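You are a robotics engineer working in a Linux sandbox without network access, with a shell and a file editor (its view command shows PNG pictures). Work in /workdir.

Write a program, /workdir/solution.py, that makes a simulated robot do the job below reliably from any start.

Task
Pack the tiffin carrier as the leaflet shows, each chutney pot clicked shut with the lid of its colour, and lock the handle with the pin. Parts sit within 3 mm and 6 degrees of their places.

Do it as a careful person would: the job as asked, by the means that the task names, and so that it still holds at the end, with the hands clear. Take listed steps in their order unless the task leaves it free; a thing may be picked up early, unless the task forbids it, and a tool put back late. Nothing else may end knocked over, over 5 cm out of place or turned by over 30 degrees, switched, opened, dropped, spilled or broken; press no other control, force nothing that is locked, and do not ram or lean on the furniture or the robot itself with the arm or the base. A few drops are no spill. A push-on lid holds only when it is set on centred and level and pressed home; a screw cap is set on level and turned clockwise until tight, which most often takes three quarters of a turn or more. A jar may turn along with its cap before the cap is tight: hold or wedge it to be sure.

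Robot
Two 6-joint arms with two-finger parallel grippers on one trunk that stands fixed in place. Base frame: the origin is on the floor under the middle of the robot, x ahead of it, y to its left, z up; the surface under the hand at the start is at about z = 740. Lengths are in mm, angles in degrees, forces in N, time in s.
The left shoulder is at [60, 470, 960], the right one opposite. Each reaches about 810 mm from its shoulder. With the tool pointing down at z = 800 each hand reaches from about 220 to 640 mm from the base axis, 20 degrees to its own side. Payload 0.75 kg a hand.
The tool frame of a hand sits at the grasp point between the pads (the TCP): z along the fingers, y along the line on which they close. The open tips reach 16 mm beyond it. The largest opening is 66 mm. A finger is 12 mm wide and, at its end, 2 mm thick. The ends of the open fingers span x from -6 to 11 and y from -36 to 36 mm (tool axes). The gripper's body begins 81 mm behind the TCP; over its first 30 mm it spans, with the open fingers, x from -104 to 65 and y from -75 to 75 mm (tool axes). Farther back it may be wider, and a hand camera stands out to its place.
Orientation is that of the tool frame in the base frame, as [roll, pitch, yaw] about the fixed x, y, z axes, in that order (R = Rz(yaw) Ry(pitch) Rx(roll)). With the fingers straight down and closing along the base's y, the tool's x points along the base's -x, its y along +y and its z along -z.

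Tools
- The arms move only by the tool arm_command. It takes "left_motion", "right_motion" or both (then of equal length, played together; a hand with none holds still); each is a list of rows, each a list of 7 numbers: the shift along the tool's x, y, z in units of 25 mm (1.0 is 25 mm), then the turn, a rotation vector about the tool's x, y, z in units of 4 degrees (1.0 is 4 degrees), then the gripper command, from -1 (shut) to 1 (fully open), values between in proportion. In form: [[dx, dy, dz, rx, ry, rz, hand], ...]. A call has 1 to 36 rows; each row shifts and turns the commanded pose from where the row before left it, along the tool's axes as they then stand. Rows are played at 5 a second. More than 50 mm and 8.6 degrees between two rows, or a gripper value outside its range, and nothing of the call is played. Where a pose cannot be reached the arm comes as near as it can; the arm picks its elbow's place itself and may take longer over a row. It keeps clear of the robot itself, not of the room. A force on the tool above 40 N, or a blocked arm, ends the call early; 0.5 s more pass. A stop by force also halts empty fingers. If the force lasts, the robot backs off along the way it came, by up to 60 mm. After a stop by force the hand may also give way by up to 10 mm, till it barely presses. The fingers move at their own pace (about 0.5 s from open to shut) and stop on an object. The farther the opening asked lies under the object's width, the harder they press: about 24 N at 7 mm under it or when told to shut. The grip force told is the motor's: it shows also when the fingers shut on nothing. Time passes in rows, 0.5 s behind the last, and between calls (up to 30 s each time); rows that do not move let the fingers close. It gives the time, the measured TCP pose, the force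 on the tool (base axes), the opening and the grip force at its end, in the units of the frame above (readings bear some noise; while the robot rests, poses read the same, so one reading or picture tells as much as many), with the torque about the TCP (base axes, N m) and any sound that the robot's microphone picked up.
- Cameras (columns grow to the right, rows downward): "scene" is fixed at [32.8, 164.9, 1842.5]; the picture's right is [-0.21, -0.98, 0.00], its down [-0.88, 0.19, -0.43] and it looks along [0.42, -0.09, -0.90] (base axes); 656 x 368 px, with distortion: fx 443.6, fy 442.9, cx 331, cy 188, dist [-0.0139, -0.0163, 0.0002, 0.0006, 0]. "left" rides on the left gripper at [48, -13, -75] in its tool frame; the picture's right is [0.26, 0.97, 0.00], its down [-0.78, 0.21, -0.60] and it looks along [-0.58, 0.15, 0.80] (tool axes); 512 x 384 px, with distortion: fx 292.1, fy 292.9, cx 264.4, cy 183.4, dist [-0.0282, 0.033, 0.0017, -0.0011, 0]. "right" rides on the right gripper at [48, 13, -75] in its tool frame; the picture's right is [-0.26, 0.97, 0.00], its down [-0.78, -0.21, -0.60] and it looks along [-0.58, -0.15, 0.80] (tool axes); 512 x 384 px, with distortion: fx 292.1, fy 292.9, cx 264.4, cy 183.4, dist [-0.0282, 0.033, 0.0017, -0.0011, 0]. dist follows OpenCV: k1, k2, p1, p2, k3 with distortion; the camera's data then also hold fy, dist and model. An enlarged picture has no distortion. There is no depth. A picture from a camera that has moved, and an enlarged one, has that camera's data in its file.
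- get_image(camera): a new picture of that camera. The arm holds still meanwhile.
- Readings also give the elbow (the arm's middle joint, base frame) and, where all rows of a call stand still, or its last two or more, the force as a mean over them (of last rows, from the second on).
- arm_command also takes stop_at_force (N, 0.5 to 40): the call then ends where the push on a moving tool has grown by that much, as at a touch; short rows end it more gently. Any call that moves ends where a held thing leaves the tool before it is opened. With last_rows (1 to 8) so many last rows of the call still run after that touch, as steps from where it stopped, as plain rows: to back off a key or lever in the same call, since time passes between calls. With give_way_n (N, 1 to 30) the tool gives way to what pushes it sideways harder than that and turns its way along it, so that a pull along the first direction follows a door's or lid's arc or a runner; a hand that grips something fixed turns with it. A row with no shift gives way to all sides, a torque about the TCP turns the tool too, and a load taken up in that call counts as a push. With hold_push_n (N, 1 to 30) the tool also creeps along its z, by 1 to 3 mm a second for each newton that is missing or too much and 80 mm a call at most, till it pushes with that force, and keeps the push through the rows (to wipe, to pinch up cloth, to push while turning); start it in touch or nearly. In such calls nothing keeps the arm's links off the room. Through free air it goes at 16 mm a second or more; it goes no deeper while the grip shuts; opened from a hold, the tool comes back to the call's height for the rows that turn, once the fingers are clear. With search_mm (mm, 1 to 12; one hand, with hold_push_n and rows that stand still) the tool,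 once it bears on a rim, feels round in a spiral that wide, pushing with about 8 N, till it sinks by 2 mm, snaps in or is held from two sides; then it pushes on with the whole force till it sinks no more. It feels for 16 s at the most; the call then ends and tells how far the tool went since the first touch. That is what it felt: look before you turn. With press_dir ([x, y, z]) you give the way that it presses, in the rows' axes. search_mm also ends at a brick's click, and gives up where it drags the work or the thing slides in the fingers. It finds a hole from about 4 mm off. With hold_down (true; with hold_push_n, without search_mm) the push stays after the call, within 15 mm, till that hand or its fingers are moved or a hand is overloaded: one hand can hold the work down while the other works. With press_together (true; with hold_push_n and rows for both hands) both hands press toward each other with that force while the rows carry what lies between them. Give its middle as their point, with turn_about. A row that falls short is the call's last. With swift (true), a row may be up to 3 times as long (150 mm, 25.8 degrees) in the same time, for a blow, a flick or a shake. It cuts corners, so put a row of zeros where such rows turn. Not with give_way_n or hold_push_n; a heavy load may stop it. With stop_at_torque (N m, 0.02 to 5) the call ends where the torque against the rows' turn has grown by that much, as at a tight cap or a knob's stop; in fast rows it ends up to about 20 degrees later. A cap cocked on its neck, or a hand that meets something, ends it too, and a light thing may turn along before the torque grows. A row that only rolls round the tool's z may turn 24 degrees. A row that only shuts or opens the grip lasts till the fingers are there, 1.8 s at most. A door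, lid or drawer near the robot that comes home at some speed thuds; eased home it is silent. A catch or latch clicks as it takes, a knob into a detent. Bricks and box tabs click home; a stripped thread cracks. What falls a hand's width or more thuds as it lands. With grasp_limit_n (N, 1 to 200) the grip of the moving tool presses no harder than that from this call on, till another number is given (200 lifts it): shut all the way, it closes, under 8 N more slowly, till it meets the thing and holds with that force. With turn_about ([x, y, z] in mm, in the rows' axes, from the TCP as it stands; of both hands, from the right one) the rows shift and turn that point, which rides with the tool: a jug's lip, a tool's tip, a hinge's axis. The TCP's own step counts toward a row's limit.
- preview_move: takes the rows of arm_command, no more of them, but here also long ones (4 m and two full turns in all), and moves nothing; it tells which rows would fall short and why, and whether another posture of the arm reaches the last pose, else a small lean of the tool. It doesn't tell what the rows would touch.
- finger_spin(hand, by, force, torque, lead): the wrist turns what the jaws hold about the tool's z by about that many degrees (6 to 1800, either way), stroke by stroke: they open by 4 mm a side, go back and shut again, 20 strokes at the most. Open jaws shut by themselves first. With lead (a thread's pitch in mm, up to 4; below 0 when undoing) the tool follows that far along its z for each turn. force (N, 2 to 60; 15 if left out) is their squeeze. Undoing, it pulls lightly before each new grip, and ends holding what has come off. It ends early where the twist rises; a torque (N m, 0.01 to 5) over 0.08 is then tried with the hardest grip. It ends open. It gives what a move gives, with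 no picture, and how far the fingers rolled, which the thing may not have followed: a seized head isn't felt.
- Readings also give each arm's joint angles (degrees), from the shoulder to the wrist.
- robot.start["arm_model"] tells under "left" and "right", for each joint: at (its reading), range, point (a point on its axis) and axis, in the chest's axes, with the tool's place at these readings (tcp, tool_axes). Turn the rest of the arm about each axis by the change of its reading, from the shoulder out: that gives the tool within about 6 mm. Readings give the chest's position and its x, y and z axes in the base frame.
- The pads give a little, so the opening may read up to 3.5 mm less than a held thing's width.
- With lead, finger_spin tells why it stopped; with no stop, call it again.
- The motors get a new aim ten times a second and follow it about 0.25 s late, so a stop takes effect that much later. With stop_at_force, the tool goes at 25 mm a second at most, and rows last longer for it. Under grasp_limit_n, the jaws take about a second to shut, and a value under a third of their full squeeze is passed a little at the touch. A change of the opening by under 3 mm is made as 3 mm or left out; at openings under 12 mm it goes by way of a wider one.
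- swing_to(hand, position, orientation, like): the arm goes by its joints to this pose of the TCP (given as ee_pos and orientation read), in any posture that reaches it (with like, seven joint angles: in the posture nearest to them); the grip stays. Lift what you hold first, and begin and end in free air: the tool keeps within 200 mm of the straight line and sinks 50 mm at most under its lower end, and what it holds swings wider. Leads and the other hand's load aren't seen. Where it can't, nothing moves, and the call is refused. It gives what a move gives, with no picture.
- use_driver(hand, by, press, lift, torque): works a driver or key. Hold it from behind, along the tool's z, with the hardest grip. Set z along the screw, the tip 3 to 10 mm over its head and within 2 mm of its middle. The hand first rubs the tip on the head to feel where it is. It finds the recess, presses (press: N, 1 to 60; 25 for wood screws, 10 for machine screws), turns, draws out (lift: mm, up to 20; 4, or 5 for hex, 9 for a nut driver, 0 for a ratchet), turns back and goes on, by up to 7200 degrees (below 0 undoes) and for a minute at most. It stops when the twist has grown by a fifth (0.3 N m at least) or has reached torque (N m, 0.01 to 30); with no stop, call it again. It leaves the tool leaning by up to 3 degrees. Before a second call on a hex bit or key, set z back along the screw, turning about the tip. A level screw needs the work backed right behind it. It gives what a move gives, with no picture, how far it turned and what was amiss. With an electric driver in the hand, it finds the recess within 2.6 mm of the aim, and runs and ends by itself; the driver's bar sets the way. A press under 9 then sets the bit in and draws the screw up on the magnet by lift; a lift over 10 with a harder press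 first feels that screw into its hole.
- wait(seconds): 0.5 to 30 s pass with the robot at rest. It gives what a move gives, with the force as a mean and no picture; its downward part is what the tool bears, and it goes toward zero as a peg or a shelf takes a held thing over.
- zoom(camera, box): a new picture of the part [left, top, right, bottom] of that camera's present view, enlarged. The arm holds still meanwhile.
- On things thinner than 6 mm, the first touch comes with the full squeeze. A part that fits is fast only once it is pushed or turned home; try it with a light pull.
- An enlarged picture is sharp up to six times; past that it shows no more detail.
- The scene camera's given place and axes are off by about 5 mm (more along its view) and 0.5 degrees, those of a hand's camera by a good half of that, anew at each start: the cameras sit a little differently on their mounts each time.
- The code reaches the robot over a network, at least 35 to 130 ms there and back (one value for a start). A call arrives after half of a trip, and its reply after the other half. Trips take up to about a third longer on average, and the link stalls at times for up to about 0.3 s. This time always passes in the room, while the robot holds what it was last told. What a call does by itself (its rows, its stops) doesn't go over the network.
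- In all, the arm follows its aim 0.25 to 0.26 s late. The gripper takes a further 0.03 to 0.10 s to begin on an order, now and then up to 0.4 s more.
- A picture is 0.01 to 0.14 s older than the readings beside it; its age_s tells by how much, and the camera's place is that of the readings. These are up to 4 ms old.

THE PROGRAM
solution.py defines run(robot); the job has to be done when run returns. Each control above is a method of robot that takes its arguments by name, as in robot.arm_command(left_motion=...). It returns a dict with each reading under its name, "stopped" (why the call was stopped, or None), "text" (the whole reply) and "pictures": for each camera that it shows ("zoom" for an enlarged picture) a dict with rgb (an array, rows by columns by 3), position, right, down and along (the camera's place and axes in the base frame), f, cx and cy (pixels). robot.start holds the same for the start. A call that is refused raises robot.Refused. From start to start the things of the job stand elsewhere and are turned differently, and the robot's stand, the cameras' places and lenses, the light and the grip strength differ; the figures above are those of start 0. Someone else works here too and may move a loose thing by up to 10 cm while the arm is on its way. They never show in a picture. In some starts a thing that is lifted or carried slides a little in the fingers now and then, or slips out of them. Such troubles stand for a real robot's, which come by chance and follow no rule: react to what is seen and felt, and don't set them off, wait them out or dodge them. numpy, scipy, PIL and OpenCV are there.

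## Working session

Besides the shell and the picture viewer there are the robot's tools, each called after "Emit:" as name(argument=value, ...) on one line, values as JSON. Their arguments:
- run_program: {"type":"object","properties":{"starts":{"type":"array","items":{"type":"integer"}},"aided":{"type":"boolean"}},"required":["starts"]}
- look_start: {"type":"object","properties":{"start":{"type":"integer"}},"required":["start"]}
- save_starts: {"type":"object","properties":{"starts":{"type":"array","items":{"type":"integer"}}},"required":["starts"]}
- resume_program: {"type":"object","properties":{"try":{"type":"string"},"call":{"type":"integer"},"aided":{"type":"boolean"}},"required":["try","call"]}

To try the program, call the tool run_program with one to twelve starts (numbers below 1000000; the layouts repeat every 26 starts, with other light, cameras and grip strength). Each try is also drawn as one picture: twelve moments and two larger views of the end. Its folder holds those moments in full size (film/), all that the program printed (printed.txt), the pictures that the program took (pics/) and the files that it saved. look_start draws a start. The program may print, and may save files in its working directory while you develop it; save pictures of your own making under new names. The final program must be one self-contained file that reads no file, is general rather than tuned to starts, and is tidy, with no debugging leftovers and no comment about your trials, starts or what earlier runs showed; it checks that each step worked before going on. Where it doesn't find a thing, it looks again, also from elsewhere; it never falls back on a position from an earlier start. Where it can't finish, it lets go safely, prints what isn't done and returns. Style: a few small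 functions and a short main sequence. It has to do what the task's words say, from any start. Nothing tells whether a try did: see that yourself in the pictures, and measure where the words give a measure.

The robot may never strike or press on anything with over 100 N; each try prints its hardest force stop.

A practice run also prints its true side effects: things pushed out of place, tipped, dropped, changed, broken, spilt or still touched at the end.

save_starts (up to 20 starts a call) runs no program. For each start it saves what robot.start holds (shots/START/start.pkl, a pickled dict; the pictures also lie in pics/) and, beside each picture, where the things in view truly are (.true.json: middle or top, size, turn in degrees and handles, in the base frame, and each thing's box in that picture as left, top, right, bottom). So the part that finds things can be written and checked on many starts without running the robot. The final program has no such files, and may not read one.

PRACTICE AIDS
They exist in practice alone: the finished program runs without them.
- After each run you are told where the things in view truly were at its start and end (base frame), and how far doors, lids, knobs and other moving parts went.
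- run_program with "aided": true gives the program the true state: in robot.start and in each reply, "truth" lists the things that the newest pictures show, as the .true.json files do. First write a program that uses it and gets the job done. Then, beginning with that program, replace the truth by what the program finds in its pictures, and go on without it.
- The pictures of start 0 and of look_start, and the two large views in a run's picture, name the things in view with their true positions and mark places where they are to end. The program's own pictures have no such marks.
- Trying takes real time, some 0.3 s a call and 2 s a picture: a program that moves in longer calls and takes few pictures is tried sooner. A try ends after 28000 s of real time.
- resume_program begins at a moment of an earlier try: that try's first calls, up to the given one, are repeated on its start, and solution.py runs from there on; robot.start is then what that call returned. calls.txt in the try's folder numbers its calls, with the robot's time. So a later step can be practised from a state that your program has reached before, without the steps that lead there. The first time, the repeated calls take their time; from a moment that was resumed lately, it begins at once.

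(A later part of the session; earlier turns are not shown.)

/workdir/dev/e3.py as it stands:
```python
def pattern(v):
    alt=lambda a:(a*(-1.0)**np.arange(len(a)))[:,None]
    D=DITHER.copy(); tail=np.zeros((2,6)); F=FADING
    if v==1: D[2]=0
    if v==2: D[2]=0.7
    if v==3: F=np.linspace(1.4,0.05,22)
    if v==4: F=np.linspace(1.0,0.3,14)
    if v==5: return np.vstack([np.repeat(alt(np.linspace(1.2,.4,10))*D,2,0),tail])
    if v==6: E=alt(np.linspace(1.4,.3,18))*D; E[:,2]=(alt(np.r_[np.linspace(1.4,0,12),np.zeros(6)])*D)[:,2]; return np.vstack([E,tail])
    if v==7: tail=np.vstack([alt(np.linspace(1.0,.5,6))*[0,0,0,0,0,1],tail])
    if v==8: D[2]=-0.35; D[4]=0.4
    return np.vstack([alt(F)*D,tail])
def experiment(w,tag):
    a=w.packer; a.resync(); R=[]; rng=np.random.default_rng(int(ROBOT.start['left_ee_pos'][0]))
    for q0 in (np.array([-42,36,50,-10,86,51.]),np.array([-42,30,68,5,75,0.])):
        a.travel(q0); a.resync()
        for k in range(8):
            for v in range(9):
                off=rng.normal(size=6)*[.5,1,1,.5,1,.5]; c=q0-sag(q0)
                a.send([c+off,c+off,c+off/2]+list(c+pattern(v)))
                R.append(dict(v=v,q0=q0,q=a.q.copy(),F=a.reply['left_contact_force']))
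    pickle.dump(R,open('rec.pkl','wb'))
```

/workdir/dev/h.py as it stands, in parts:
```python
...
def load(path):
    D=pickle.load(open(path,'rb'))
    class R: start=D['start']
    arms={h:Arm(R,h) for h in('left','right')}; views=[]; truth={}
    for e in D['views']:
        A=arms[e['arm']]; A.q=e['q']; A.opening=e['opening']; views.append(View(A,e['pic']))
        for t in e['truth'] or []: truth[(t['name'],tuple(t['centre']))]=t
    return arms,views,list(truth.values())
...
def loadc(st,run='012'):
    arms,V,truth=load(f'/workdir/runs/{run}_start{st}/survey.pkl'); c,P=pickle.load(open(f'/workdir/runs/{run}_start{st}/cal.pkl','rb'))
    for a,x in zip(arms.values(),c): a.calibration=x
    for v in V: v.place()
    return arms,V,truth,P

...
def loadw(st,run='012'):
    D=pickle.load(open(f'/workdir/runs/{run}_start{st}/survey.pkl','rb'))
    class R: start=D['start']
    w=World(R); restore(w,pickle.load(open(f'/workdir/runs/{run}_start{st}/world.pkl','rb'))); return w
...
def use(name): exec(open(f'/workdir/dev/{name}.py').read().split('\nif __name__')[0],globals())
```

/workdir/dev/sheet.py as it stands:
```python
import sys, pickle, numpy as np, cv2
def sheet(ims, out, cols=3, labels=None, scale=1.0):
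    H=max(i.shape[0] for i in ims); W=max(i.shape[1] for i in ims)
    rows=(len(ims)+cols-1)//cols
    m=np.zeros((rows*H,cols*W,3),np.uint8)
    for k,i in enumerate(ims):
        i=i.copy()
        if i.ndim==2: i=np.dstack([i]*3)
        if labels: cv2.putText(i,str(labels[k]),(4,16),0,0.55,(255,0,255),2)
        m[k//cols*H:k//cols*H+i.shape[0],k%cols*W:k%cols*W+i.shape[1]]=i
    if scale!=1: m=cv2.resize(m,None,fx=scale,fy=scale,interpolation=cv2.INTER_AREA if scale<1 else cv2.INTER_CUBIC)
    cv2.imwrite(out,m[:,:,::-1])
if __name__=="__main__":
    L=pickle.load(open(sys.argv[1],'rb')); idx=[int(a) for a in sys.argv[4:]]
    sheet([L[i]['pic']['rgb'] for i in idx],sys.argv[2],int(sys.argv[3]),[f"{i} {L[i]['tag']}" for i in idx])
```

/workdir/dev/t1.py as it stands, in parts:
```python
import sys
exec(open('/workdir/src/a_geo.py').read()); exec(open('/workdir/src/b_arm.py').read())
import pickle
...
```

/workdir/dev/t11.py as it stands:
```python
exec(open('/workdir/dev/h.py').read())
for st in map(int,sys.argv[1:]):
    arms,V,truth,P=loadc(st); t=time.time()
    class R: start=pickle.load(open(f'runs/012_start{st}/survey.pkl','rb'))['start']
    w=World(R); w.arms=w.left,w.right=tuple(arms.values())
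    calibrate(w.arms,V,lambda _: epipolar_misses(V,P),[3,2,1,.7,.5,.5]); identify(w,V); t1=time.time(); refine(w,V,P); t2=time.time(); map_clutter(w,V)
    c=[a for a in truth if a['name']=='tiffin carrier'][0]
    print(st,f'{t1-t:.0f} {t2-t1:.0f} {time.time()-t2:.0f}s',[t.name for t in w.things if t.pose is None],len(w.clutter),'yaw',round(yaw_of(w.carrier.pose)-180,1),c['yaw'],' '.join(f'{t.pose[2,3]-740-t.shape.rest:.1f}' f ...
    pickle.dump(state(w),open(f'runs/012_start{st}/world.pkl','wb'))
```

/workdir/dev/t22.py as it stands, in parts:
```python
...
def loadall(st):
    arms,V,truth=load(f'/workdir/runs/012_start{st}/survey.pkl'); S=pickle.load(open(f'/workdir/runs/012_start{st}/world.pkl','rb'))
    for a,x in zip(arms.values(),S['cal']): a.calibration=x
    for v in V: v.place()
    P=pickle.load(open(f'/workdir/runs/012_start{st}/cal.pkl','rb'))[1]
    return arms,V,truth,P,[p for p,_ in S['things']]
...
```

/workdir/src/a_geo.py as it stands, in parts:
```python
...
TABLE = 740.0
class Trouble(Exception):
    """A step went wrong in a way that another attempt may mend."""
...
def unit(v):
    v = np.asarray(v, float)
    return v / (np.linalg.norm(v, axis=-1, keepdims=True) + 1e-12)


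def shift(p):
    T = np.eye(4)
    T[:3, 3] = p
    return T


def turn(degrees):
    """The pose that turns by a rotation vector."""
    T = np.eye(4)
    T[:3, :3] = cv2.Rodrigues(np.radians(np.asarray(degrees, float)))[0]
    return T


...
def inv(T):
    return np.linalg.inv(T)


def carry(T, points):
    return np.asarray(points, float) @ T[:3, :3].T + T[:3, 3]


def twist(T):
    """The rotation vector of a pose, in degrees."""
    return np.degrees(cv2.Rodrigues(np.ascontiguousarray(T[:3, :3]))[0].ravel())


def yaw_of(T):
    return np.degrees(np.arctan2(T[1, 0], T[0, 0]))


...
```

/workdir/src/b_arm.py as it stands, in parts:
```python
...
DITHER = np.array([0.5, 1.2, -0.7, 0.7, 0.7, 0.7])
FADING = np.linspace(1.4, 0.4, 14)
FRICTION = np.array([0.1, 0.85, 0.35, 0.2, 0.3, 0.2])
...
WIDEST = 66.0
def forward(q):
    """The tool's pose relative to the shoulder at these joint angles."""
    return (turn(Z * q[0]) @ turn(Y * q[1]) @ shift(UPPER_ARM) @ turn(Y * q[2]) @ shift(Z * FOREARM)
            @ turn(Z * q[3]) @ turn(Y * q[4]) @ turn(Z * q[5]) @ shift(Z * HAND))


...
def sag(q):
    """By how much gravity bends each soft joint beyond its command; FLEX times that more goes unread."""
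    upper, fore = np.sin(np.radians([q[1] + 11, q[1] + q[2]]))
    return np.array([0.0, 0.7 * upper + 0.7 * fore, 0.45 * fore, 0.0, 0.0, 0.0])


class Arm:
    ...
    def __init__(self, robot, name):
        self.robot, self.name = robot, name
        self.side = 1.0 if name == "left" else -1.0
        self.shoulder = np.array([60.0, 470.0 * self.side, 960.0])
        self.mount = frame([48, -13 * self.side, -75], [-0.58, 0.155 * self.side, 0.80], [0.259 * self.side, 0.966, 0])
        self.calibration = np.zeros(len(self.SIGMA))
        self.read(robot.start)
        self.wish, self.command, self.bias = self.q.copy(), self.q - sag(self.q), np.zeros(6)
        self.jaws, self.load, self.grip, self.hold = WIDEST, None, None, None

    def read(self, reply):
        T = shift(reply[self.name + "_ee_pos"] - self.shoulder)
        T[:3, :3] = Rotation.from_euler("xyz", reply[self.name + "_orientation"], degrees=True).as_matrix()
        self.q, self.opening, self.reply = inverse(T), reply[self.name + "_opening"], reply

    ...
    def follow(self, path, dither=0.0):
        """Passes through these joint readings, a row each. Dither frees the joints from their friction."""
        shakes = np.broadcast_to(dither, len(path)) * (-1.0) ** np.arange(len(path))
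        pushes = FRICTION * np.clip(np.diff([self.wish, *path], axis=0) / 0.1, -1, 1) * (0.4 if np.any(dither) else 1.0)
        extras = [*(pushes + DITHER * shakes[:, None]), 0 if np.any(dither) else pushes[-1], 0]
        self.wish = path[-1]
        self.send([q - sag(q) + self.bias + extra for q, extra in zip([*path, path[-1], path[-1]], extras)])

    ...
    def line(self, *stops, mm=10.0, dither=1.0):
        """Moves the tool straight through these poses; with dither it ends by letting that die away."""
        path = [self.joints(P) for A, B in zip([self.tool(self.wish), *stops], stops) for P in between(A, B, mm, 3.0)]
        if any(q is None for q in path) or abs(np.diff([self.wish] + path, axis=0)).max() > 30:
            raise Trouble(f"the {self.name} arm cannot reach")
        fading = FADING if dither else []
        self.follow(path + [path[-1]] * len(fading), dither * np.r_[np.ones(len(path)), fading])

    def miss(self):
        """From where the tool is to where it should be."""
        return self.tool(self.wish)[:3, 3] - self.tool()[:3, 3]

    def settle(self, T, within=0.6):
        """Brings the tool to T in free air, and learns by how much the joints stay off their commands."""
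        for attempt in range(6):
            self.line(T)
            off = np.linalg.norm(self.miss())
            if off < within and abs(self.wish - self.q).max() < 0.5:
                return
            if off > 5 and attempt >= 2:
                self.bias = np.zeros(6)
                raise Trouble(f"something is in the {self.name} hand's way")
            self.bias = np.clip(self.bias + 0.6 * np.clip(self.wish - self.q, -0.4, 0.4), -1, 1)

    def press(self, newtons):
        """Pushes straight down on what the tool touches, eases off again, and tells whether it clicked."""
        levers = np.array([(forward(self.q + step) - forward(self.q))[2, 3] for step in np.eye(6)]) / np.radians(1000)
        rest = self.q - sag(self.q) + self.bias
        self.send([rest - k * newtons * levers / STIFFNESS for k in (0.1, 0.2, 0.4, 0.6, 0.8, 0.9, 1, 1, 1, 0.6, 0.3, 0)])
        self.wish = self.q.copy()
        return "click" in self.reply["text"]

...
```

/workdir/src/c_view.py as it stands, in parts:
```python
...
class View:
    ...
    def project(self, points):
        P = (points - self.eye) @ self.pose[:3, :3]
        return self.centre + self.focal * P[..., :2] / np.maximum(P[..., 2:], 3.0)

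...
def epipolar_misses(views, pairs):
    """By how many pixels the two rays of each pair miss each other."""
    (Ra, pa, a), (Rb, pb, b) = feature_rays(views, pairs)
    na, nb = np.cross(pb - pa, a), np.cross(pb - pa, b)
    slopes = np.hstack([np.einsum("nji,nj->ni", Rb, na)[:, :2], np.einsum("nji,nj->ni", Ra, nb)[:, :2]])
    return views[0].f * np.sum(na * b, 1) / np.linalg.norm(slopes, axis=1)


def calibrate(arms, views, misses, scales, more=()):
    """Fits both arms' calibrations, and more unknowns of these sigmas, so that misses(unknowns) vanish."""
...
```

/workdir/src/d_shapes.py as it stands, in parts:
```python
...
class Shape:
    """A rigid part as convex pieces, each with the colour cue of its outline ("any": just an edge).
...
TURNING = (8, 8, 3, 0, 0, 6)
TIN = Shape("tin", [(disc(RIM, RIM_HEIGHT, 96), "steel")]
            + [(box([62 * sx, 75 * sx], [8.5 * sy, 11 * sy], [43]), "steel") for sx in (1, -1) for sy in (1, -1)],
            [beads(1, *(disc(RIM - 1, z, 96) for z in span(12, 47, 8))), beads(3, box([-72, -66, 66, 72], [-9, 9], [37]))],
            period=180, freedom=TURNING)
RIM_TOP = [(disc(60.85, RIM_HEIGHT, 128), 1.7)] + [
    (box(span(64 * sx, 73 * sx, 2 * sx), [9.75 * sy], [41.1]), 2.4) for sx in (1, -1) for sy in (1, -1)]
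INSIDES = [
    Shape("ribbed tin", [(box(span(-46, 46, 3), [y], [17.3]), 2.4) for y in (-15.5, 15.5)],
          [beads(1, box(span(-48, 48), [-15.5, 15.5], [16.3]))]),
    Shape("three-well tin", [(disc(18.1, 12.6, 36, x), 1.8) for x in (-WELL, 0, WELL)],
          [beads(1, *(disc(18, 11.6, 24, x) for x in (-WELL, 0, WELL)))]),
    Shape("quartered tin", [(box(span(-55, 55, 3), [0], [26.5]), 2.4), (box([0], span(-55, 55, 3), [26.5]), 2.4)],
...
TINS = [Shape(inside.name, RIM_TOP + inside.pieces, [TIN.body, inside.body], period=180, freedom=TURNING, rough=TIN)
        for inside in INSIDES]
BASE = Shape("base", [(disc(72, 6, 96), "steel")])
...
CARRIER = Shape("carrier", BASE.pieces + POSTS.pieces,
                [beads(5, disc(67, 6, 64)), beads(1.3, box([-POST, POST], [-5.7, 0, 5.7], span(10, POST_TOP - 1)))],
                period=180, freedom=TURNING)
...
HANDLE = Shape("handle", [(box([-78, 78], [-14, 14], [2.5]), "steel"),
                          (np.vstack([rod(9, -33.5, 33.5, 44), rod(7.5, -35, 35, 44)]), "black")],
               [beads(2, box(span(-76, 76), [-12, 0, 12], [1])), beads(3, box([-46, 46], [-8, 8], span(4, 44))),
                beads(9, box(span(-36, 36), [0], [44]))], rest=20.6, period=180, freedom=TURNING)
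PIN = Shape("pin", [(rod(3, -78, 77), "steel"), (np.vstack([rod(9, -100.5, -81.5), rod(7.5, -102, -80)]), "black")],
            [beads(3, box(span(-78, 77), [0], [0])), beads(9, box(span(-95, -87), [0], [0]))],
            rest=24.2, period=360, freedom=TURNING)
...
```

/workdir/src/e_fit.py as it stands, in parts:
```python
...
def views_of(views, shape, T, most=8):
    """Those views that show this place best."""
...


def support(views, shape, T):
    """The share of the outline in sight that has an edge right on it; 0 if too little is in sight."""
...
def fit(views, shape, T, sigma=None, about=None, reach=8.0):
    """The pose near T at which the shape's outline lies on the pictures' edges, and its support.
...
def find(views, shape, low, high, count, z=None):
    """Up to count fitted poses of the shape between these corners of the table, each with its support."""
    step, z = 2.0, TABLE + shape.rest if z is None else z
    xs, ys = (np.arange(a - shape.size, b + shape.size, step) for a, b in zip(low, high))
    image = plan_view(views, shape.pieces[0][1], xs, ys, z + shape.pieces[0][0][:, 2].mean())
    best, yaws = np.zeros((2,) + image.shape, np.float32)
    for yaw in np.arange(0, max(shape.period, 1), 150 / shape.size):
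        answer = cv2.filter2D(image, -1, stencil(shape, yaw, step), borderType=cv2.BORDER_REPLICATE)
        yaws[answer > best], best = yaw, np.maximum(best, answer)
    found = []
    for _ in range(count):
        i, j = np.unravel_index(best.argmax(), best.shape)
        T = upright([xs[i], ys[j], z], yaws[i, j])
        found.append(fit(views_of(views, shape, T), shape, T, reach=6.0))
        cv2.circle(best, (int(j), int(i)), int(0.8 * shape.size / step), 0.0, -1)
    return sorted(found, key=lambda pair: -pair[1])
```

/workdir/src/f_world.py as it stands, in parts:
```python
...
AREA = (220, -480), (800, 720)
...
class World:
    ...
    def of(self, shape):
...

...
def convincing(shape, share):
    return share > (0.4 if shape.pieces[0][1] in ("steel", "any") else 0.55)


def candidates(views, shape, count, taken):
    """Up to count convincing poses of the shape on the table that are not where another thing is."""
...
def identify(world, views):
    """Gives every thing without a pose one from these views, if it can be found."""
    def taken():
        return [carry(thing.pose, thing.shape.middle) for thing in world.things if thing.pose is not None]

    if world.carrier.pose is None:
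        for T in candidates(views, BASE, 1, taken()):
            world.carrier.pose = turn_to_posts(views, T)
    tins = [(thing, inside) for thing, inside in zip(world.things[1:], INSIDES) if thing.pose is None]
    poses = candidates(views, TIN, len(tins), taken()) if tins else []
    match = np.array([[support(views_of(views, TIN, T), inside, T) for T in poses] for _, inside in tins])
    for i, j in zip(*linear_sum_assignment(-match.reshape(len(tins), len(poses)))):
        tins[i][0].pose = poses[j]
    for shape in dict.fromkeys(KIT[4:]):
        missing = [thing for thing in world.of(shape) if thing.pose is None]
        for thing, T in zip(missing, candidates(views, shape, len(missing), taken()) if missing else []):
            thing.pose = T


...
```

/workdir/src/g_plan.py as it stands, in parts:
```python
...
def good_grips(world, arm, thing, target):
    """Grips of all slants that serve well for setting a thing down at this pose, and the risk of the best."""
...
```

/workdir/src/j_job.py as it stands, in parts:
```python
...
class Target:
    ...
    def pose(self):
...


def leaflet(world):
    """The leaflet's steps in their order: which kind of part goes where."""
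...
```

View /workdir/tmp/a.png

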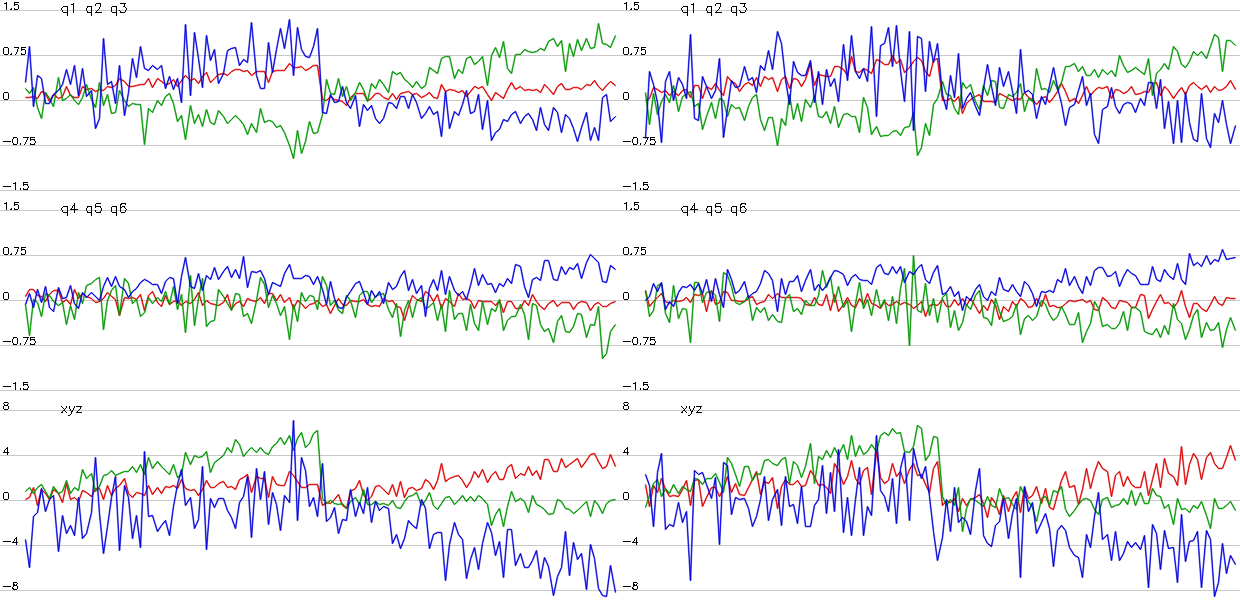

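```bash
cd /workdir && export OMP_NUM_THREADS=1 && cat > dev/t28.py <<'E'
exec(open('/workdir/dev/h.py').read()); exec(open('/workdir/dev/e3.py').read())
rng=np.random.default_rng(0)
for q0 in (np.array([-42,36,50,-10,86,51.]),np.array([-42,30,68,5,75,0.])):
    c=q0-sag(q0); C=[c]
    for k in range(8):
        for v in range(9):
            off=rng.normal(size=6)*[.5,1,1,.5,1,.5]; C+=[c+off,c+off,c+off/2]+list(c+pattern(v))
    P=[forward(q) for q in C]; T=P[0]
    for A,B in zip(P,P[1:]): S=inv(A)@B; T=T@shift(S[:3,3])@turn(twist(S)*np.degrees(.07)/4)
    print((T-P[-1])[:3,3])
tot={}
for run in sorted(glob.glob('/workdir/runs/018_*')):
    R=pickle.load(open(run+'/rec.pkl','rb'))
    for S in (R[:72],R[72:]):
        m=np.array([np.r_[(forward(r['q'])-forward(r['q0']))[:3,3],r['q']-r['q0']] for r in S]); A=np.c_[np.ones(72),np.arange(72)/72]; c=np.linalg.lstsq(A,m,rcond=None)[0]; print(c[:,:3].ravel())
        for r,x in zip(S,m-A@c): tot.setdefault((r['q0'][2],r['v']),[]).append(x)
for k,x in tot.items(): print(k[0],k[1],'sd',np.std(x,0)[:8],'mean',np.mean(x,0)[:3])
E
python3 dev/t28.py
```

```text
[ 0.37 -1.2  -0.51]
[ 0.43 -1.15 -0.62]
[ 0.32  0.58 -2.17  1.43  5.13  2.89]
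[ 0.   -0.05 -0.35  3.8  -0.59 -6.94]
[ 0.53  0.58 -0.24  2.02  5.36  0.68]
[-0.83 -0.04 -1.11  4.45 -0.55 -4.45]
50.0 0 sd [0.67 0.45 1.85 0.05 0.14 0.33 0.08 0.25] mean [ 0.02 -0.35  0.12]
50.0 1 sd [0.8  0.64 2.   0.07 0.16 0.41 0.07 0.27] mean [-0.05 -0.13 -1.06]
50.0 2 sd [0.78 0.74 3.34 0.08 0.23 0.47 0.09 0.31] mean [ 0.42 -0.23  1.78]
50.0 3 sd [0.41 0.52 1.83 0.05 0.21 0.33 0.06 0.25] mean [-0.06  0.52 -0.1 ]
50.0 4 sd [0.58 0.61 1.79 0.07 0.17 0.34 0.06 0.21] mean [0.16 0.21 1.22]
50.0 5 sd [0.89 0.99 1.92 0.13 0.22 0.36 0.11 0.2 ] mean [-0.3  -0.16 -0.71]
50.0 6 sd [0.68 0.71 1.5  0.09 0.13 0.28 0.09 0.2 ] mean [-0.24  0.04 -0.27]
50.0 7 sd [0.31 0.31 1.96 0.03 0.17 0.24 0.06 0.2 ] mean [-0.05  0.28  0.29]
50.0 8 sd [0.46 0.74 2.68 0.06 0.21 0.31 0.08 0.22] mean [ 0.11 -0.18 -1.26]
68.0 0 sd [0.82 0.44 2.14 0.05 0.15 0.25 0.06 0.16] mean [-0.01  0.01  0.37]
68.0 1 sd [0.61 0.77 1.72 0.05 0.13 0.29 0.07 0.22] mean [ 0.15  0.12 -0.23]
68.0 2 sd [0.94 0.87 2.06 0.09 0.16 0.31 0.08 0.19] mean [ 0.09 -0.18  0.26]
68.0 3 sd [0.74 0.46 1.73 0.05 0.15 0.19 0.07 0.15] mean [ 0.07  0.26 -0.47]
68.0 4 sd [0.62 0.56 1.55 0.06 0.2  0.24 0.07 0.2 ] mean [0.16 0.05 0.11]
68.0 5 sd [0.79 0.93 1.59 0.08 0.2  0.3  0.1  0.17] mean [-0.36 -0.47 -0.21]
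68.0 6 sd [0.6  0.59 1.33 0.06 0.18 0.21 0.09 0.17] mean [-0.2  -0.01  0.25]
68.0 7 sd [0.61 0.39 1.6  0.05 0.15 0.21 0.08 0.17] mean [0.23 0.19 0.43]
68.0 8 sd [0.79 0.65 1.54 0.07 0.12 0.24 0.07 0.19] mean [-0.13  0.02 -0.5 ]
```

View /workdir/runs/016_start2/film.png

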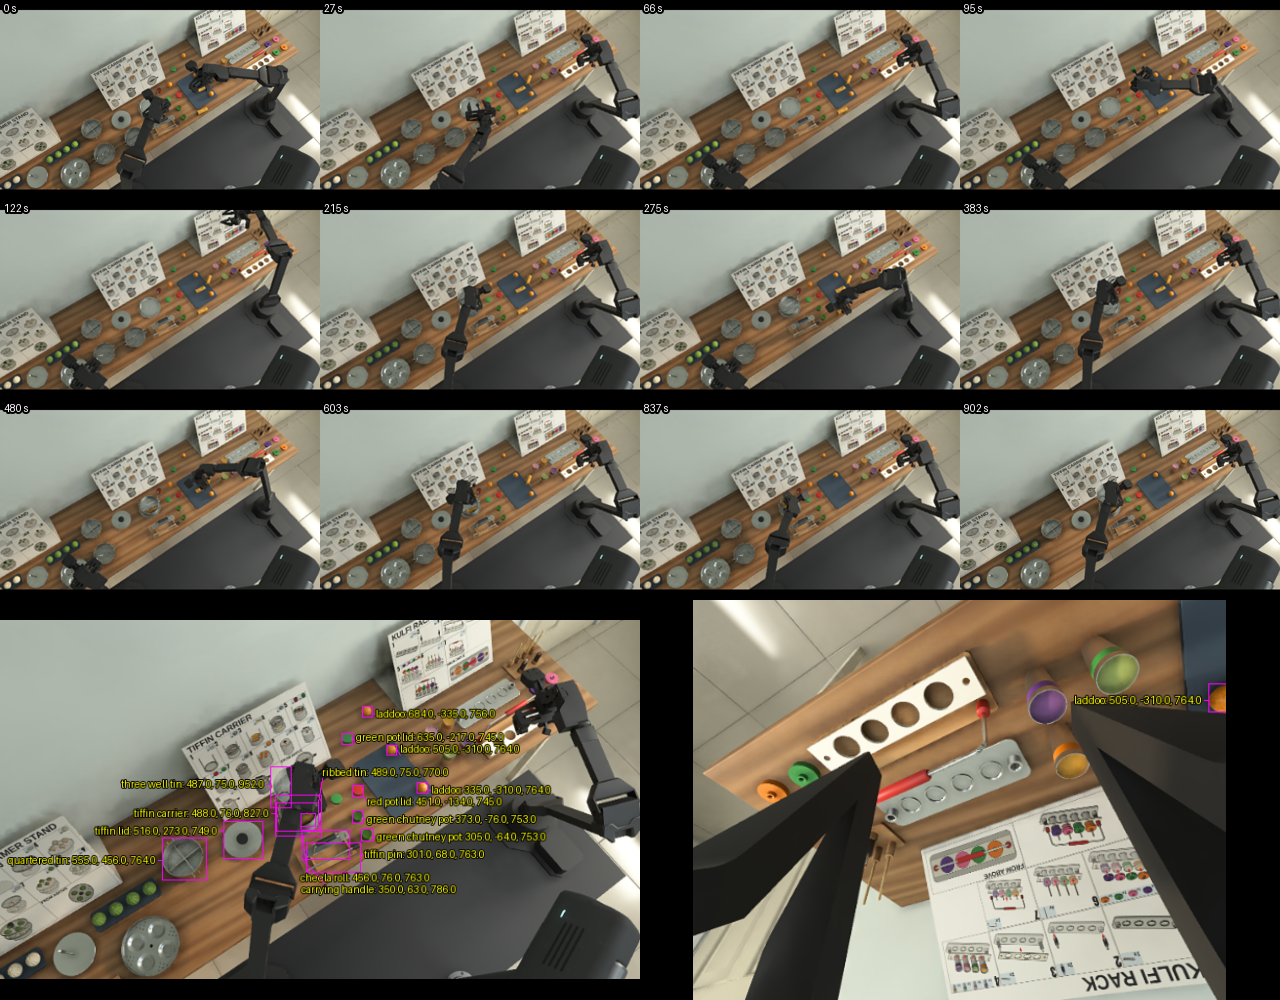

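```bash
cd /workdir && export OMP_NUM_THREADS=1 && cat > dev/sub.py <<'E'
def sub(path,*pairs):
    p='/workdir/src/'+path; s=open(p).read()
    for a,b in pairs:
        assert s.count(a)==1,(s.count(a),a); s=s.replace(a,b)
    open(p,'w').write(s)
def span_(path,start,end,new):
    p='/workdir/src/'+path; s=open(p).read(); a=s.index(start); b=s.index(end,a+1) if end else len(s)
    open(p,'w').write(s[:a]+new+s[b:])
E
python3 - <<'E'
exec(open('/workdir/dev/sub.py').read())
sub('b_arm.py',("FADING = np.linspace(1.4, 0.4, 14)","FADING = np.vstack([np.linspace([1.4] * 6, [0.4, 0.4, 0.1, 0.4, 0.4, 1], 14), np.linspace(1.0, 0.5, 5)[:, None] * np.eye(6)[5]])"),
 ("shakes = np.broadcast_to(dither, len(path)) * (-1.0) ** np.arange(len(path))","shakes = DITHER * dither * (-1.0) ** np.arange(len(path))[:, None]"),
 ("extras = [*(pushes + DITHER * shakes[:, None]),","extras = [*(pushes + shakes),"),
 ("""        fading = FADING if dither else []
        self.follow(path + [path[-1]] * len(fading), dither * np.r_[np.ones(len(path)), fading])
""","""        fading = FADING if dither else FADING[:0]
        self.follow(path + [path[-1]] * len(fading), dither * np.vstack([np.ones((len(path), 6)), fading]))
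"""),
 ("self.jaws, self.load, self.grip, self.hold = WIDEST, None, None, None","self.jaws, self.way, self.load, self.grip, self.hold = WIDEST, [], None, None, None"))
span_('b_arm.py','    def settle','    def press','''    def settle(self, T, within=0.7, height=2.5):
        """Brings the tool to T in free air, this near across and in height, and learns the joints' bias."""
        least = np.inf
        for attempt in range(8):
            self.line(T)
            least = min(least, np.linalg.norm(self.miss()))
            if np.linalg.norm(self.miss() / [within, within, height]) < 1 + 0.1 * attempt:
                return
            if least > 7 and attempt >= 2:
                self.bias = np.zeros(6)
                raise Trouble(f"something is in the {self.name} hand's way")
            self.bias = np.clip(self.bias + np.clip(self.wish - self.q, -0.6, 0.6) / (2 + attempt / 2), -1, 1)

''')
sub('e_fit.py',("""    step, z = 2.0, TABLE + shape.rest if z is None else z
""","""    step, z, fine, shape = 2.0, TABLE + shape.rest if z is None else z, shape, shape.rough
"""),
("""        found.append(fit(views_of(views, shape, T), shape, T, reach=6.0))
""","""        for model in dict.fromkeys([shape, fine]):
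            T, share = fit(views_of(views, shape, T), model, T, reach=6.0)
        found.append((T, share))
"""))
span_('f_world.py','    tins = [(thing','    for shape in dict','''    tins = [(thing, inside) for thing, inside in zip(world.things[1:], INSIDES) if thing.pose is None]
    poses = candidates(views, TIN, len(tins), taken()) if tins else []
    fits = [[fit(views_of(views, TIN, T), thing.shape, T, reach=4.0)[0] for T in poses] for thing, _ in tins]
    match = [support(views_of(views, TIN, T), inside, T) for (_, inside), row in zip(tins, fits) for T in row]
    for i, j in zip(*linear_sum_assignment(-np.reshape(match, (len(tins), len(poses))))):
        tins[i][0].pose = fits[i][j]
''')
sub('f_world.py',('''    return share > (0.4 if shape.pieces[0][1] in ("steel", "any") else 0.55)''','''    return share > (0.55 if shape.pieces[0][1] in ("green", "red", "food") else 0.4)'''))
E
sed -i 's/w.arms=w.left,w.right=/w.arms=w.packer,w.helper=/' dev/t11.py; sed -i "s/t1=time.time(); refine(w,V,P);/t1=time.time(); refine(w,V,P); identify(w,V);/" dev/t11.py
(python3 dev/t11.py 0 1 2 4 & python3 dev/t11.py 5 8 10 11; wait) ; cat dev/t13.py
```

```text
0 21 10 1s ['quartered tin'] 18848 yaw -90.0 -90.0 -0.0 -0.1 0.1 -0.0 0.1 -0.3 8.9 9.2 1.1 8.7 1.0 9.2 1.9 -0.7 0.1 -0.9 0.7 0.6 0.4
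1 18 10 1s ['three-well tin', 'quartered tin'] 16804 yaw -92.1 -91.0 -0.0 -0.0 0.1 0.3 0.0 9.0 9.1 1.9 1.5 10.1 10.1 1.1 -0.3 0.1 0.5 0.1 0.4 0.8
2 19 10 1s ['ribbed tin'] 17689 yaw -92.4 -93.0 0.0 0.1 0.0 -0.1 -0.2 -0.2 0.6 8.5 0.5 8.2 9.4 1.6 6.2 -0.0 -0.2 -0.3 -0.0 0.1 0.2
4 18 10 1s ['quartered tin'] 18656 yaw -85.7 -87.0 0.1 0.2 0.4 -0.1 0.4 0.2 10.3 10.5 2.3 10.0 10.2 2.5 2.3 0.6 0.4 1.7 1.3 1.3 1.0
5 20 9 1s [] 16947 yaw -95.1 -95.0 0.1 -0.2 0.2 -0.1 0.0 0.0 0.2 1.8 1.0 9.1 1.7 10.1 5.9 1.4 0.1 0.1 -0.1 0.7 0.3 1.2
8 18 11 1s ['ribbed tin'] 16579 yaw -93.8 -94.0 0.0 0.9 -0.0 -0.0 0.3 0.3 9.2 0.2 8.6 1.1 9.4 9.3 -0.4 0.3 -0.5 -0.4 -0.0 0.5 0.1
10 19 11 1s ['quartered tin'] 17107 yaw -91.1 -91.0 0.1 0.1 -0.0 -0.1 0.8 0.4 9.1 0.4 8.6 1.2 9.3 1.2 1.0 -0.2 0.4 0.4 0.5 0.6 1.2
11 19 10 1s ['ribbed tin'] 17679 yaw -91.4 -92.0 0.1 0.0 0.0 -0.1 0.4 0.1 1.1 1.6 1.2 8.7 9.6 9.9 10.2 -1.1 -0.6 -0.8 0.7 0.2 0.4
exec(open('/workdir/dev/h.py').read())
def desc(p):
    G=p.grip.pose; return f'{p.arm.name[0]}{p.risk:.2f} l{np.degrees(np.arcsin(-G[2,0])):.0f} t{np.degrees(np.arcsin(G[2,1])):.0f} d{p.grip.drop:.0f}'
if __name__=='__main__':
  for st in map(int,sys.argv[1:]):
    w=loadw(st); C=w.carrier.pose; out=[]; t=time.time()
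    for shape,tg in leaflet(w):
        th=min((x for x in w.of(shape) if not x.packed),key=lambda x:np.linalg.norm(x.pose[:3,3]-w.packer.shoulder))
        target=tg.pose(); o=th.name[:3]+th.name[-3]+':'
        for k in range(4):
            try: p=plan_for(w,th,target)
            except Trouble as e: o+=' FAIL'; break
            o+=' '+desc(p); th.pose=p.target
            if p.target is target: break
            o+=f'>{p.target[0,3]:.0f},{p.target[1,3]:.0f}'
        th.pose=target; th.packed=True; out.append(o)
    print('start',st,C[:2,3].round(),f'{time.time()-t:.0f}s',' | '.join(out),flush=True)
```

```bash
cd /workdir && export OMP_NUM_THREADS=1 && sed -i 's/\[8.5 \* sy, 11 \* sy\], \[43\]/[8.5 * sy, 11 * sy], [44]/' src/d_shapes.py && cat > dev/t29.py <<'E'
exec(open('/workdir/dev/h.py').read()); use('t22')
for st in map(int,sys.argv[1:]):
    arms,V,truth,P=loadc(st); calibrate(list(arms.values()),V,lambda _: epipolar_misses(V,P),[3,2,1,.7,.5,.5])
    print(st,[(t['name'][:5],t['centre'][:2],t['yaw']) for t in truth if 'tin' in t['name']])
    for T,share in find(V,TIN,*AREA,7):
        vs=views_of(V,TIN,T); R,s2=fit(vs,Shape('r',RIM_TOP,freedom=TURNING),T,reach=4)
        print('  ',T[:3,3].round(),round(yaw_of(T)),round(share,2),'rim',round(s2,2),round(yaw_of(R)),np.round([support(vs,i,fit(vs,t,R,reach=4)[0]) for i,t in zip(INSIDES,TINS)],2))
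E
(python3 dev/t29.py 1 2 > tmp/o1 & python3 dev/t29.py 4 8 > tmp/o2; wait); cat tmp/o1 tmp/o2
```

```text
1 [('ribbe', [360.0, 360.0], -90.0), ('three', [321.0, 533.0], -87.0), ('quart', [502.0, 552.0], 45.0)]
   [327. 530. 738.] 92 0.68 rim 0.73 92 [0.17 0.74 0.03]
   [365. 356. 738.] 89 0.67 rim 0.7 89 [0.63 0.16 0.02]
   [508. 547. 739.] 45 0.66 rim 0.82 45 [0.06 0.07 0.78]
   [389. 728. 739.] 7 0.19 rim 0.2 10 [0.12 0.06 0.07]
   [505. 172. 750.] 50 0.16 rim 0.18 47 [0.01 0.04 0.01]
   [543. 721. 740.] 107 0.14 rim 0.17 110 [0.21 0.18 0.11]
   [ 474. -178.  735.] 67 0.09 rim 0.06 69 [0.   0.01 0.  ]
2 [('ribbe', [360.0, 260.0], -90.0), ('three', [376.0, 463.0], -88.0), ('quart', [555.0, 456.0], -172.0)]
   [359. 262. 738.] 90 0.78 rim 0.7 90 [0.78 0.18 0.01]
   [553. 458. 737.] 8 0.73 rim 0.87 8 [0.07 0.07 0.85]
   [374. 464. 737.] 93 0.72 rim 0.84 93 [0.2  0.63 0.09]
   [460. 793. 739.] 121 0.28 rim 0.12 120 [0.   0.13 0.03]
   [485.  80. 743.] 72 0.12 rim 0.15 72 [0.   0.02 0.  ]
   [503. 261. 731.] 71 0.1 rim 0.07 68 [0.01 0.01 0.04]
   [343. 657. 738.] 55 0.08 rim 0.14 56 [0.05 0.06 0.07]
4 [('ribbe', [390.0, 261.0], -87.0), ('three', [495.0, 445.0], -83.0), ('quart', [672.0, 412.0], -98.0)]
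   [486. 451. 741.] 97 0.65 rim 0.72 98 [0.22 0.59 0.07]
   [664. 420. 741.] 83 0.64 rim 0.73 83 [0.16 0.11 0.63]
   [384. 265. 740.] 94 0.6 rim 0.63 94 [0.75 0.17 0.01]
   [509. 792. 738.] 102 0.23 rim 0.13 98 [0.04 0.11 0.11]
   [540. 241. 721.] 35 0.21 rim 0.1 35 [0.01 0.02 0.02]
   [542.  82. 737.] 66 0.15 rim 0.2 66 [0.   0.03 0.  ]
   [396. 647. 736.] 120 0.11 rim 0.16 121 [0.04 0.03 0.11]
8 [('ribbe', [356.0, 415.0], -87.0), ('three', [362.0, 628.0], -91.0), ('quart', [549.0, 579.0], 91.0)]
   [547. 583. 738.] 91 0.63 rim 0.73 91 [0.01 0.08 0.72]
   [357. 416. 737.] 94 0.58 rim 0.63 94 [0.42 0.12 0.01]
   [362. 629. 740.] 89 0.52 rim 0.68 90 [0.12 0.59 0.06]
   [478. 223. 748.] 48 0.18 rim 0.12 44 [0.   0.05 0.  ]
   [389. 769. 740.] 67 0.14 rim 0.04 67 [0.12 0.09 0.16]
   [505. 416. 729.] 42 0.14 rim 0.03 42 [0.   0.01 0.01]
   [339. -92. 733.] 47 0.11 rim 0.01 47 [0. 0. 0.]
```

```bash
cd /workdir && export OMP_NUM_THREADS=1 && (python3 dev/t11.py 0 1 2 4 & python3 dev/t11.py 5 8 10 11; wait) | cut -c1-60; cat > dev/t30.py <<'E'
# risk of setting down each part, by arm and carrier offset
exec(open('/workdir/dev/h.py').read())
for st in map(int,sys.argv[1:]):
  for d,yaw in ((0,0),(25,0),(45,0),(45,-15),(45,15)):
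    w=loadw(st); C=w.carrier.pose; u=unit((w.packer.shoulder-C[:3,3])*[1,1,0]); w.carrier.pose=C=shift(u*d)@C@turn(Z*yaw); out=[]
    for shape,tg in leaflet(w):
        th=min((x for x in w.of(shape) if not x.packed),key=lambda x:np.linalg.norm(x.pose[:3,3]-w.packer.shoulder))
        target=tg.pose(); o=th.name[:2]+th.name[-3]+':'
        for arm in w.arms if d==0 or shape is PIN else w.arms[:1]:
            g,least=good_grips(w,arm,th,target); o+=f'{least:.1f}/' if g else '-/'
        th.pose=target; th.packed=True; out.append(o[:-1])
    print(st,d,yaw,round(np.linalg.norm((w.packer.shoulder-C[:3,3])[:2])),' '.join(out),flush=True)
E
(python3 dev/t30.py 4 0 > tmp/o1 & python3 dev/t30.py 10 11 > tmp/o2; wait); cat tmp/o1 tmp/o2
```

```text
5 17 8 1s [] 16943 yaw -95.1 -95.0 0.1 -0.2 0.2 0.0 0.0 0.0 
8 16 8 1s [] 16467 yaw -93.8 -94.0 -0.0 -0.0 0.2 -0.1 -0.1 0
10 17 8 1s [] 15842 yaw -91.1 -91.0 0.0 0.0 -0.2 0.2 -0.1 0.
11 18 7 1s [] 16069 yaw -91.4 -92.0 0.2 -0.0 0.1 -0.3 -0.0 0
0 17 7 1s [] 16895 yaw -89.9 -90.0 0.0 0.0 0.0 0.0 -0.1 0.1 
1 17 8 1s [] 16629 yaw -92.1 -91.0 0.0 -0.2 0.1 0.0 0.1 0.2 
2 18 8 1s [] 17556 yaw -92.4 -93.0 0.0 -0.0 0.2 0.0 -0.2 -0.
4 17 7 1s [] 16676 yaw -85.5 -87.0 0.0 0.1 0.1 0.1 -0.2 0.2 
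4 0 0 632 rit:0.2/- cho:0.9/- cho:0.7/- cho:0.6/- tht:0.2/- grp:-/- grp:0.3/- rep:0.3/- grl:0.2/- grl:-/- rel:0.3/- qut:0.2/- lad:0.9/- lad:0.7/- lad:0.6/- lad:0.6/- til:0.1/- had:0.2/- pip:-/0.4
4 25 0 607 rit:0.1 cho:0.8 cho:0.7 cho:0.5 tht:0.1 grp:0.7 grp:0.2 rep:0.1 grl:0.2 grl:0.7 rel:0.2 qut:0.1 lad:0.5 lad:0.5 lad:0.4 lad:0.5 til:0.1 had:0.1 pip:-/0.4
4 45 0 587 rit:0.0 cho:0.8 cho:0.7 cho:0.5 tht:0.0 grp:0.3 grp:0.2 rep:0.1 grl:0.2 grl:0.2 rel:0.1 qut:0.0 lad:0.4 lad:0.5 lad:0.4 lad:0.4 til:0.1 had:0.1 pip:-/0.4
4 45 -15 587 rit:0.0 cho:0.8 cho:0.7 cho:0.5 tht:0.0 grp:0.3 grp:0.2 rep:0.1 grl:0.2 grl:0.2 rel:0.1 qut:0.0 lad:0.4 lad:0.4 lad:0.4 lad:0.4 til:0.1 had:0.1 pip:-/0.3
4 45 15 587 rit:0.0 cho:0.8 cho:0.7 cho:0.5 tht:0.0 grp:0.3 grp:0.2 rep:0.1 grl:0.2 grl:0.2 rel:0.1 qut:0.0 lad:0.5 lad:0.5 lad:0.4 lad:0.4 til:0.1 had:0.1 pip:-/0.4
0 0 0 615 rit:0.1/- cho:0.8/- cho:0.7/- cho:0.6/- tht:0.1/- grp:0.8/- grp:0.3/- rep:0.1/- grl:0.9/- grl:0.2/- rel:0.2/- qut:0.1/- lad:0.6/- lad:0.6/- lad:0.5/- lad:0.5/- til:0.1/0.5 had:0.2/- pip:-/0.4
0 25 0 590 rit:0.0 cho:0.8 cho:0.7 cho:0.5 tht:0.0 grp:0.3 grp:0.2 rep:0.1 grl:0.2 grl:0.2 rel:0.1 qut:0.0 lad:0.5 lad:0.5 lad:0.4 lad:0.4 til:0.1 had:0.1 pip:-/0.4
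0 45 0 570 rit:0.0 cho:0.8 cho:0.7 cho:0.5 tht:0.0 grp:0.3 grp:0.2 rep:0.1 grl:0.2 grl:0.2 rel:0.1 qut:0.0 lad:0.4 lad:0.4 lad:0.4 lad:0.4 til:0.1 had:0.1 pip:-/0.4
0 45 -15 570 rit:0.0 cho:0.8 cho:0.7 cho:0.5 tht:0.0 grp:0.2 grp:0.2 rep:0.1 grl:0.2 grl:0.2 rel:0.1 qut:0.0 lad:0.4 lad:0.4 lad:0.4 lad:0.4 til:0.1 had:0.1 pip:1.4/0.3
0 45 15 570 rit:0.0 cho:0.8 cho:0.7 cho:0.5 tht:0.0 grp:0.3 grp:0.2 rep:0.1 grl:0.2 grl:0.2 rel:0.1 qut:0.0 lad:0.4 lad:0.4 lad:0.4 lad:0.4 til:0.1 had:0.1 pip:-/0.4
10 0 0 517 rit:0.0/- cho:0.8/- cho:0.7/- cho:0.5/- tht:0.0/- grp:0.2/- grp:0.2/- rep:0.1/- grl:0.1/- grl:0.1/- rel:0.1/- qut:0.0/- lad:0.3/- lad:0.4/- lad:0.3/- lad:0.4/- til:0.0/- had:0.0/- pip:1.1/-
10 25 0 492 rit:0.0 cho:0.7 cho:0.7 cho:0.5 tht:0.0 grp:0.2 grp:0.2 rep:0.1 grl:0.1 grl:0.1 rel:0.1 qut:0.0 lad:0.3 lad:0.4 lad:0.3 lad:0.4 til:0.0 had:0.0 pip:0.9/-
10 45 0 472 rit:0.0 cho:0.7 cho:0.7 cho:0.5 tht:0.0 grp:0.2 grp:0.2 rep:0.1 grl:0.1 grl:0.1 rel:0.1 qut:0.0 lad:0.3 lad:0.4 lad:0.3 lad:0.4 til:0.0 had:0.0 pip:0.8/-
10 45 -15 472 rit:0.0 cho:0.7 cho:0.8 cho:0.5 tht:0.0 grp:0.2 grp:0.2 rep:0.1 grl:0.1 grl:0.1 rel:0.1 qut:0.0 lad:0.3 lad:0.4 lad:0.3 lad:0.4 til:0.0 had:0.0 pip:0.5/-
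10 45 15 472 rit:0.0 cho:0.7 cho:0.7 cho:0.5 tht:0.0 grp:0.2 grp:0.2 rep:0.1 grl:0.1 grl:0.1 rel:0.1 qut:0.0 lad:0.3 lad:0.3 lad:0.3 lad:0.4 til:0.0 had:0.0 pip:1.5/-
11 0 0 579 rit:0.0/- cho:0.8/- cho:0.7/- cho:0.5/- tht:0.0/- grp:0.3/- grp:0.2/- rep:0.1/- grl:0.2/- grl:0.2/- rel:0.1/- qut:0.0/- lad:0.4/- lad:0.4/- lad:0.4/- lad:0.4/- til:0.1/- had:0.1/- pip:-/0.4
11 25 0 554 rit:0.0 cho:0.8 cho:0.7 cho:0.5 tht:0.0 grp:0.2 grp:0.2 rep:0.1 grl:0.2 grl:0.1 rel:0.1 qut:0.0 lad:0.4 lad:0.4 lad:0.4 lad:0.4 til:0.0 had:0.1 pip:2.3/0.4
11 45 0 534 rit:0.1 cho:0.8 cho:0.7 cho:0.5 tht:0.0 grp:0.2 grp:0.2 rep:0.1 grl:0.2 grl:0.1 rel:0.1 qut:0.0 lad:0.3 lad:0.4 lad:0.4 lad:0.4 til:0.0 had:0.0 pip:1.5/0.4
11 45 -15 534 rit:0.0 cho:0.8 cho:0.8 cho:0.5 tht:0.0 grp:0.2 grp:0.2 rep:0.1 grl:0.1 grl:0.1 rel:0.1 qut:0.0 lad:0.3 lad:0.4 lad:0.4 lad:0.4 til:0.0 had:0.0 pip:0.7/0.4
11 45 15 534 rit:0.2 cho:0.7 cho:0.8 cho:0.5 tht:0.0 grp:0.2 grp:0.2 rep:0.1 grl:0.2 grl:0.1 rel:0.1 qut:0.0 lad:0.3 lad:0.4 lad:0.4 lad:0.4 til:0.0 had:0.0 pip:-/0.4
```

```bash
cd /workdir && export OMP_NUM_THREADS=1 && cat > dev/t31.py <<'E'
exec(open('/workdir/dev/h.py').read()); use('t22')
arms,V,truth,P,poses=loadall(2); ims=[]
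def crop(v,sh,T,size=400,pad=1.15):
    uv=v.project(carry(T,sh.corners)); c=(uv.min(0)+uv.max(0))/2; r=np.ptp(uv,axis=0).max()/2*pad; s=size/(2*r)
    return cv2.warpAffine(v.rgb,np.array([[s,0,size/2-s*c[0]],[0,s,size/2-s*c[1]]]),(size,size),flags=cv2.INTER_CUBIC)
if __name__=='__main__':
    for sh,k,ids in ((BASE,0,(0,2,5)),(CARRIER,0,(7,)),(HANDLE,5,(0,1,4)),(PIN,6,(0,))):
        vs=views_of(V,sh,poses[k],12); ims+=[crop(vs[i],sh,poses[k]) for i in ids]
    sheet(ims,'/workdir/tmp/a.png',4)
E
python3 dev/t31.py; ls tmp | head -50
```

```text
a.png
b.png
c.png
m0.png
m1.png
mont.py
o1
o2
t.py
```

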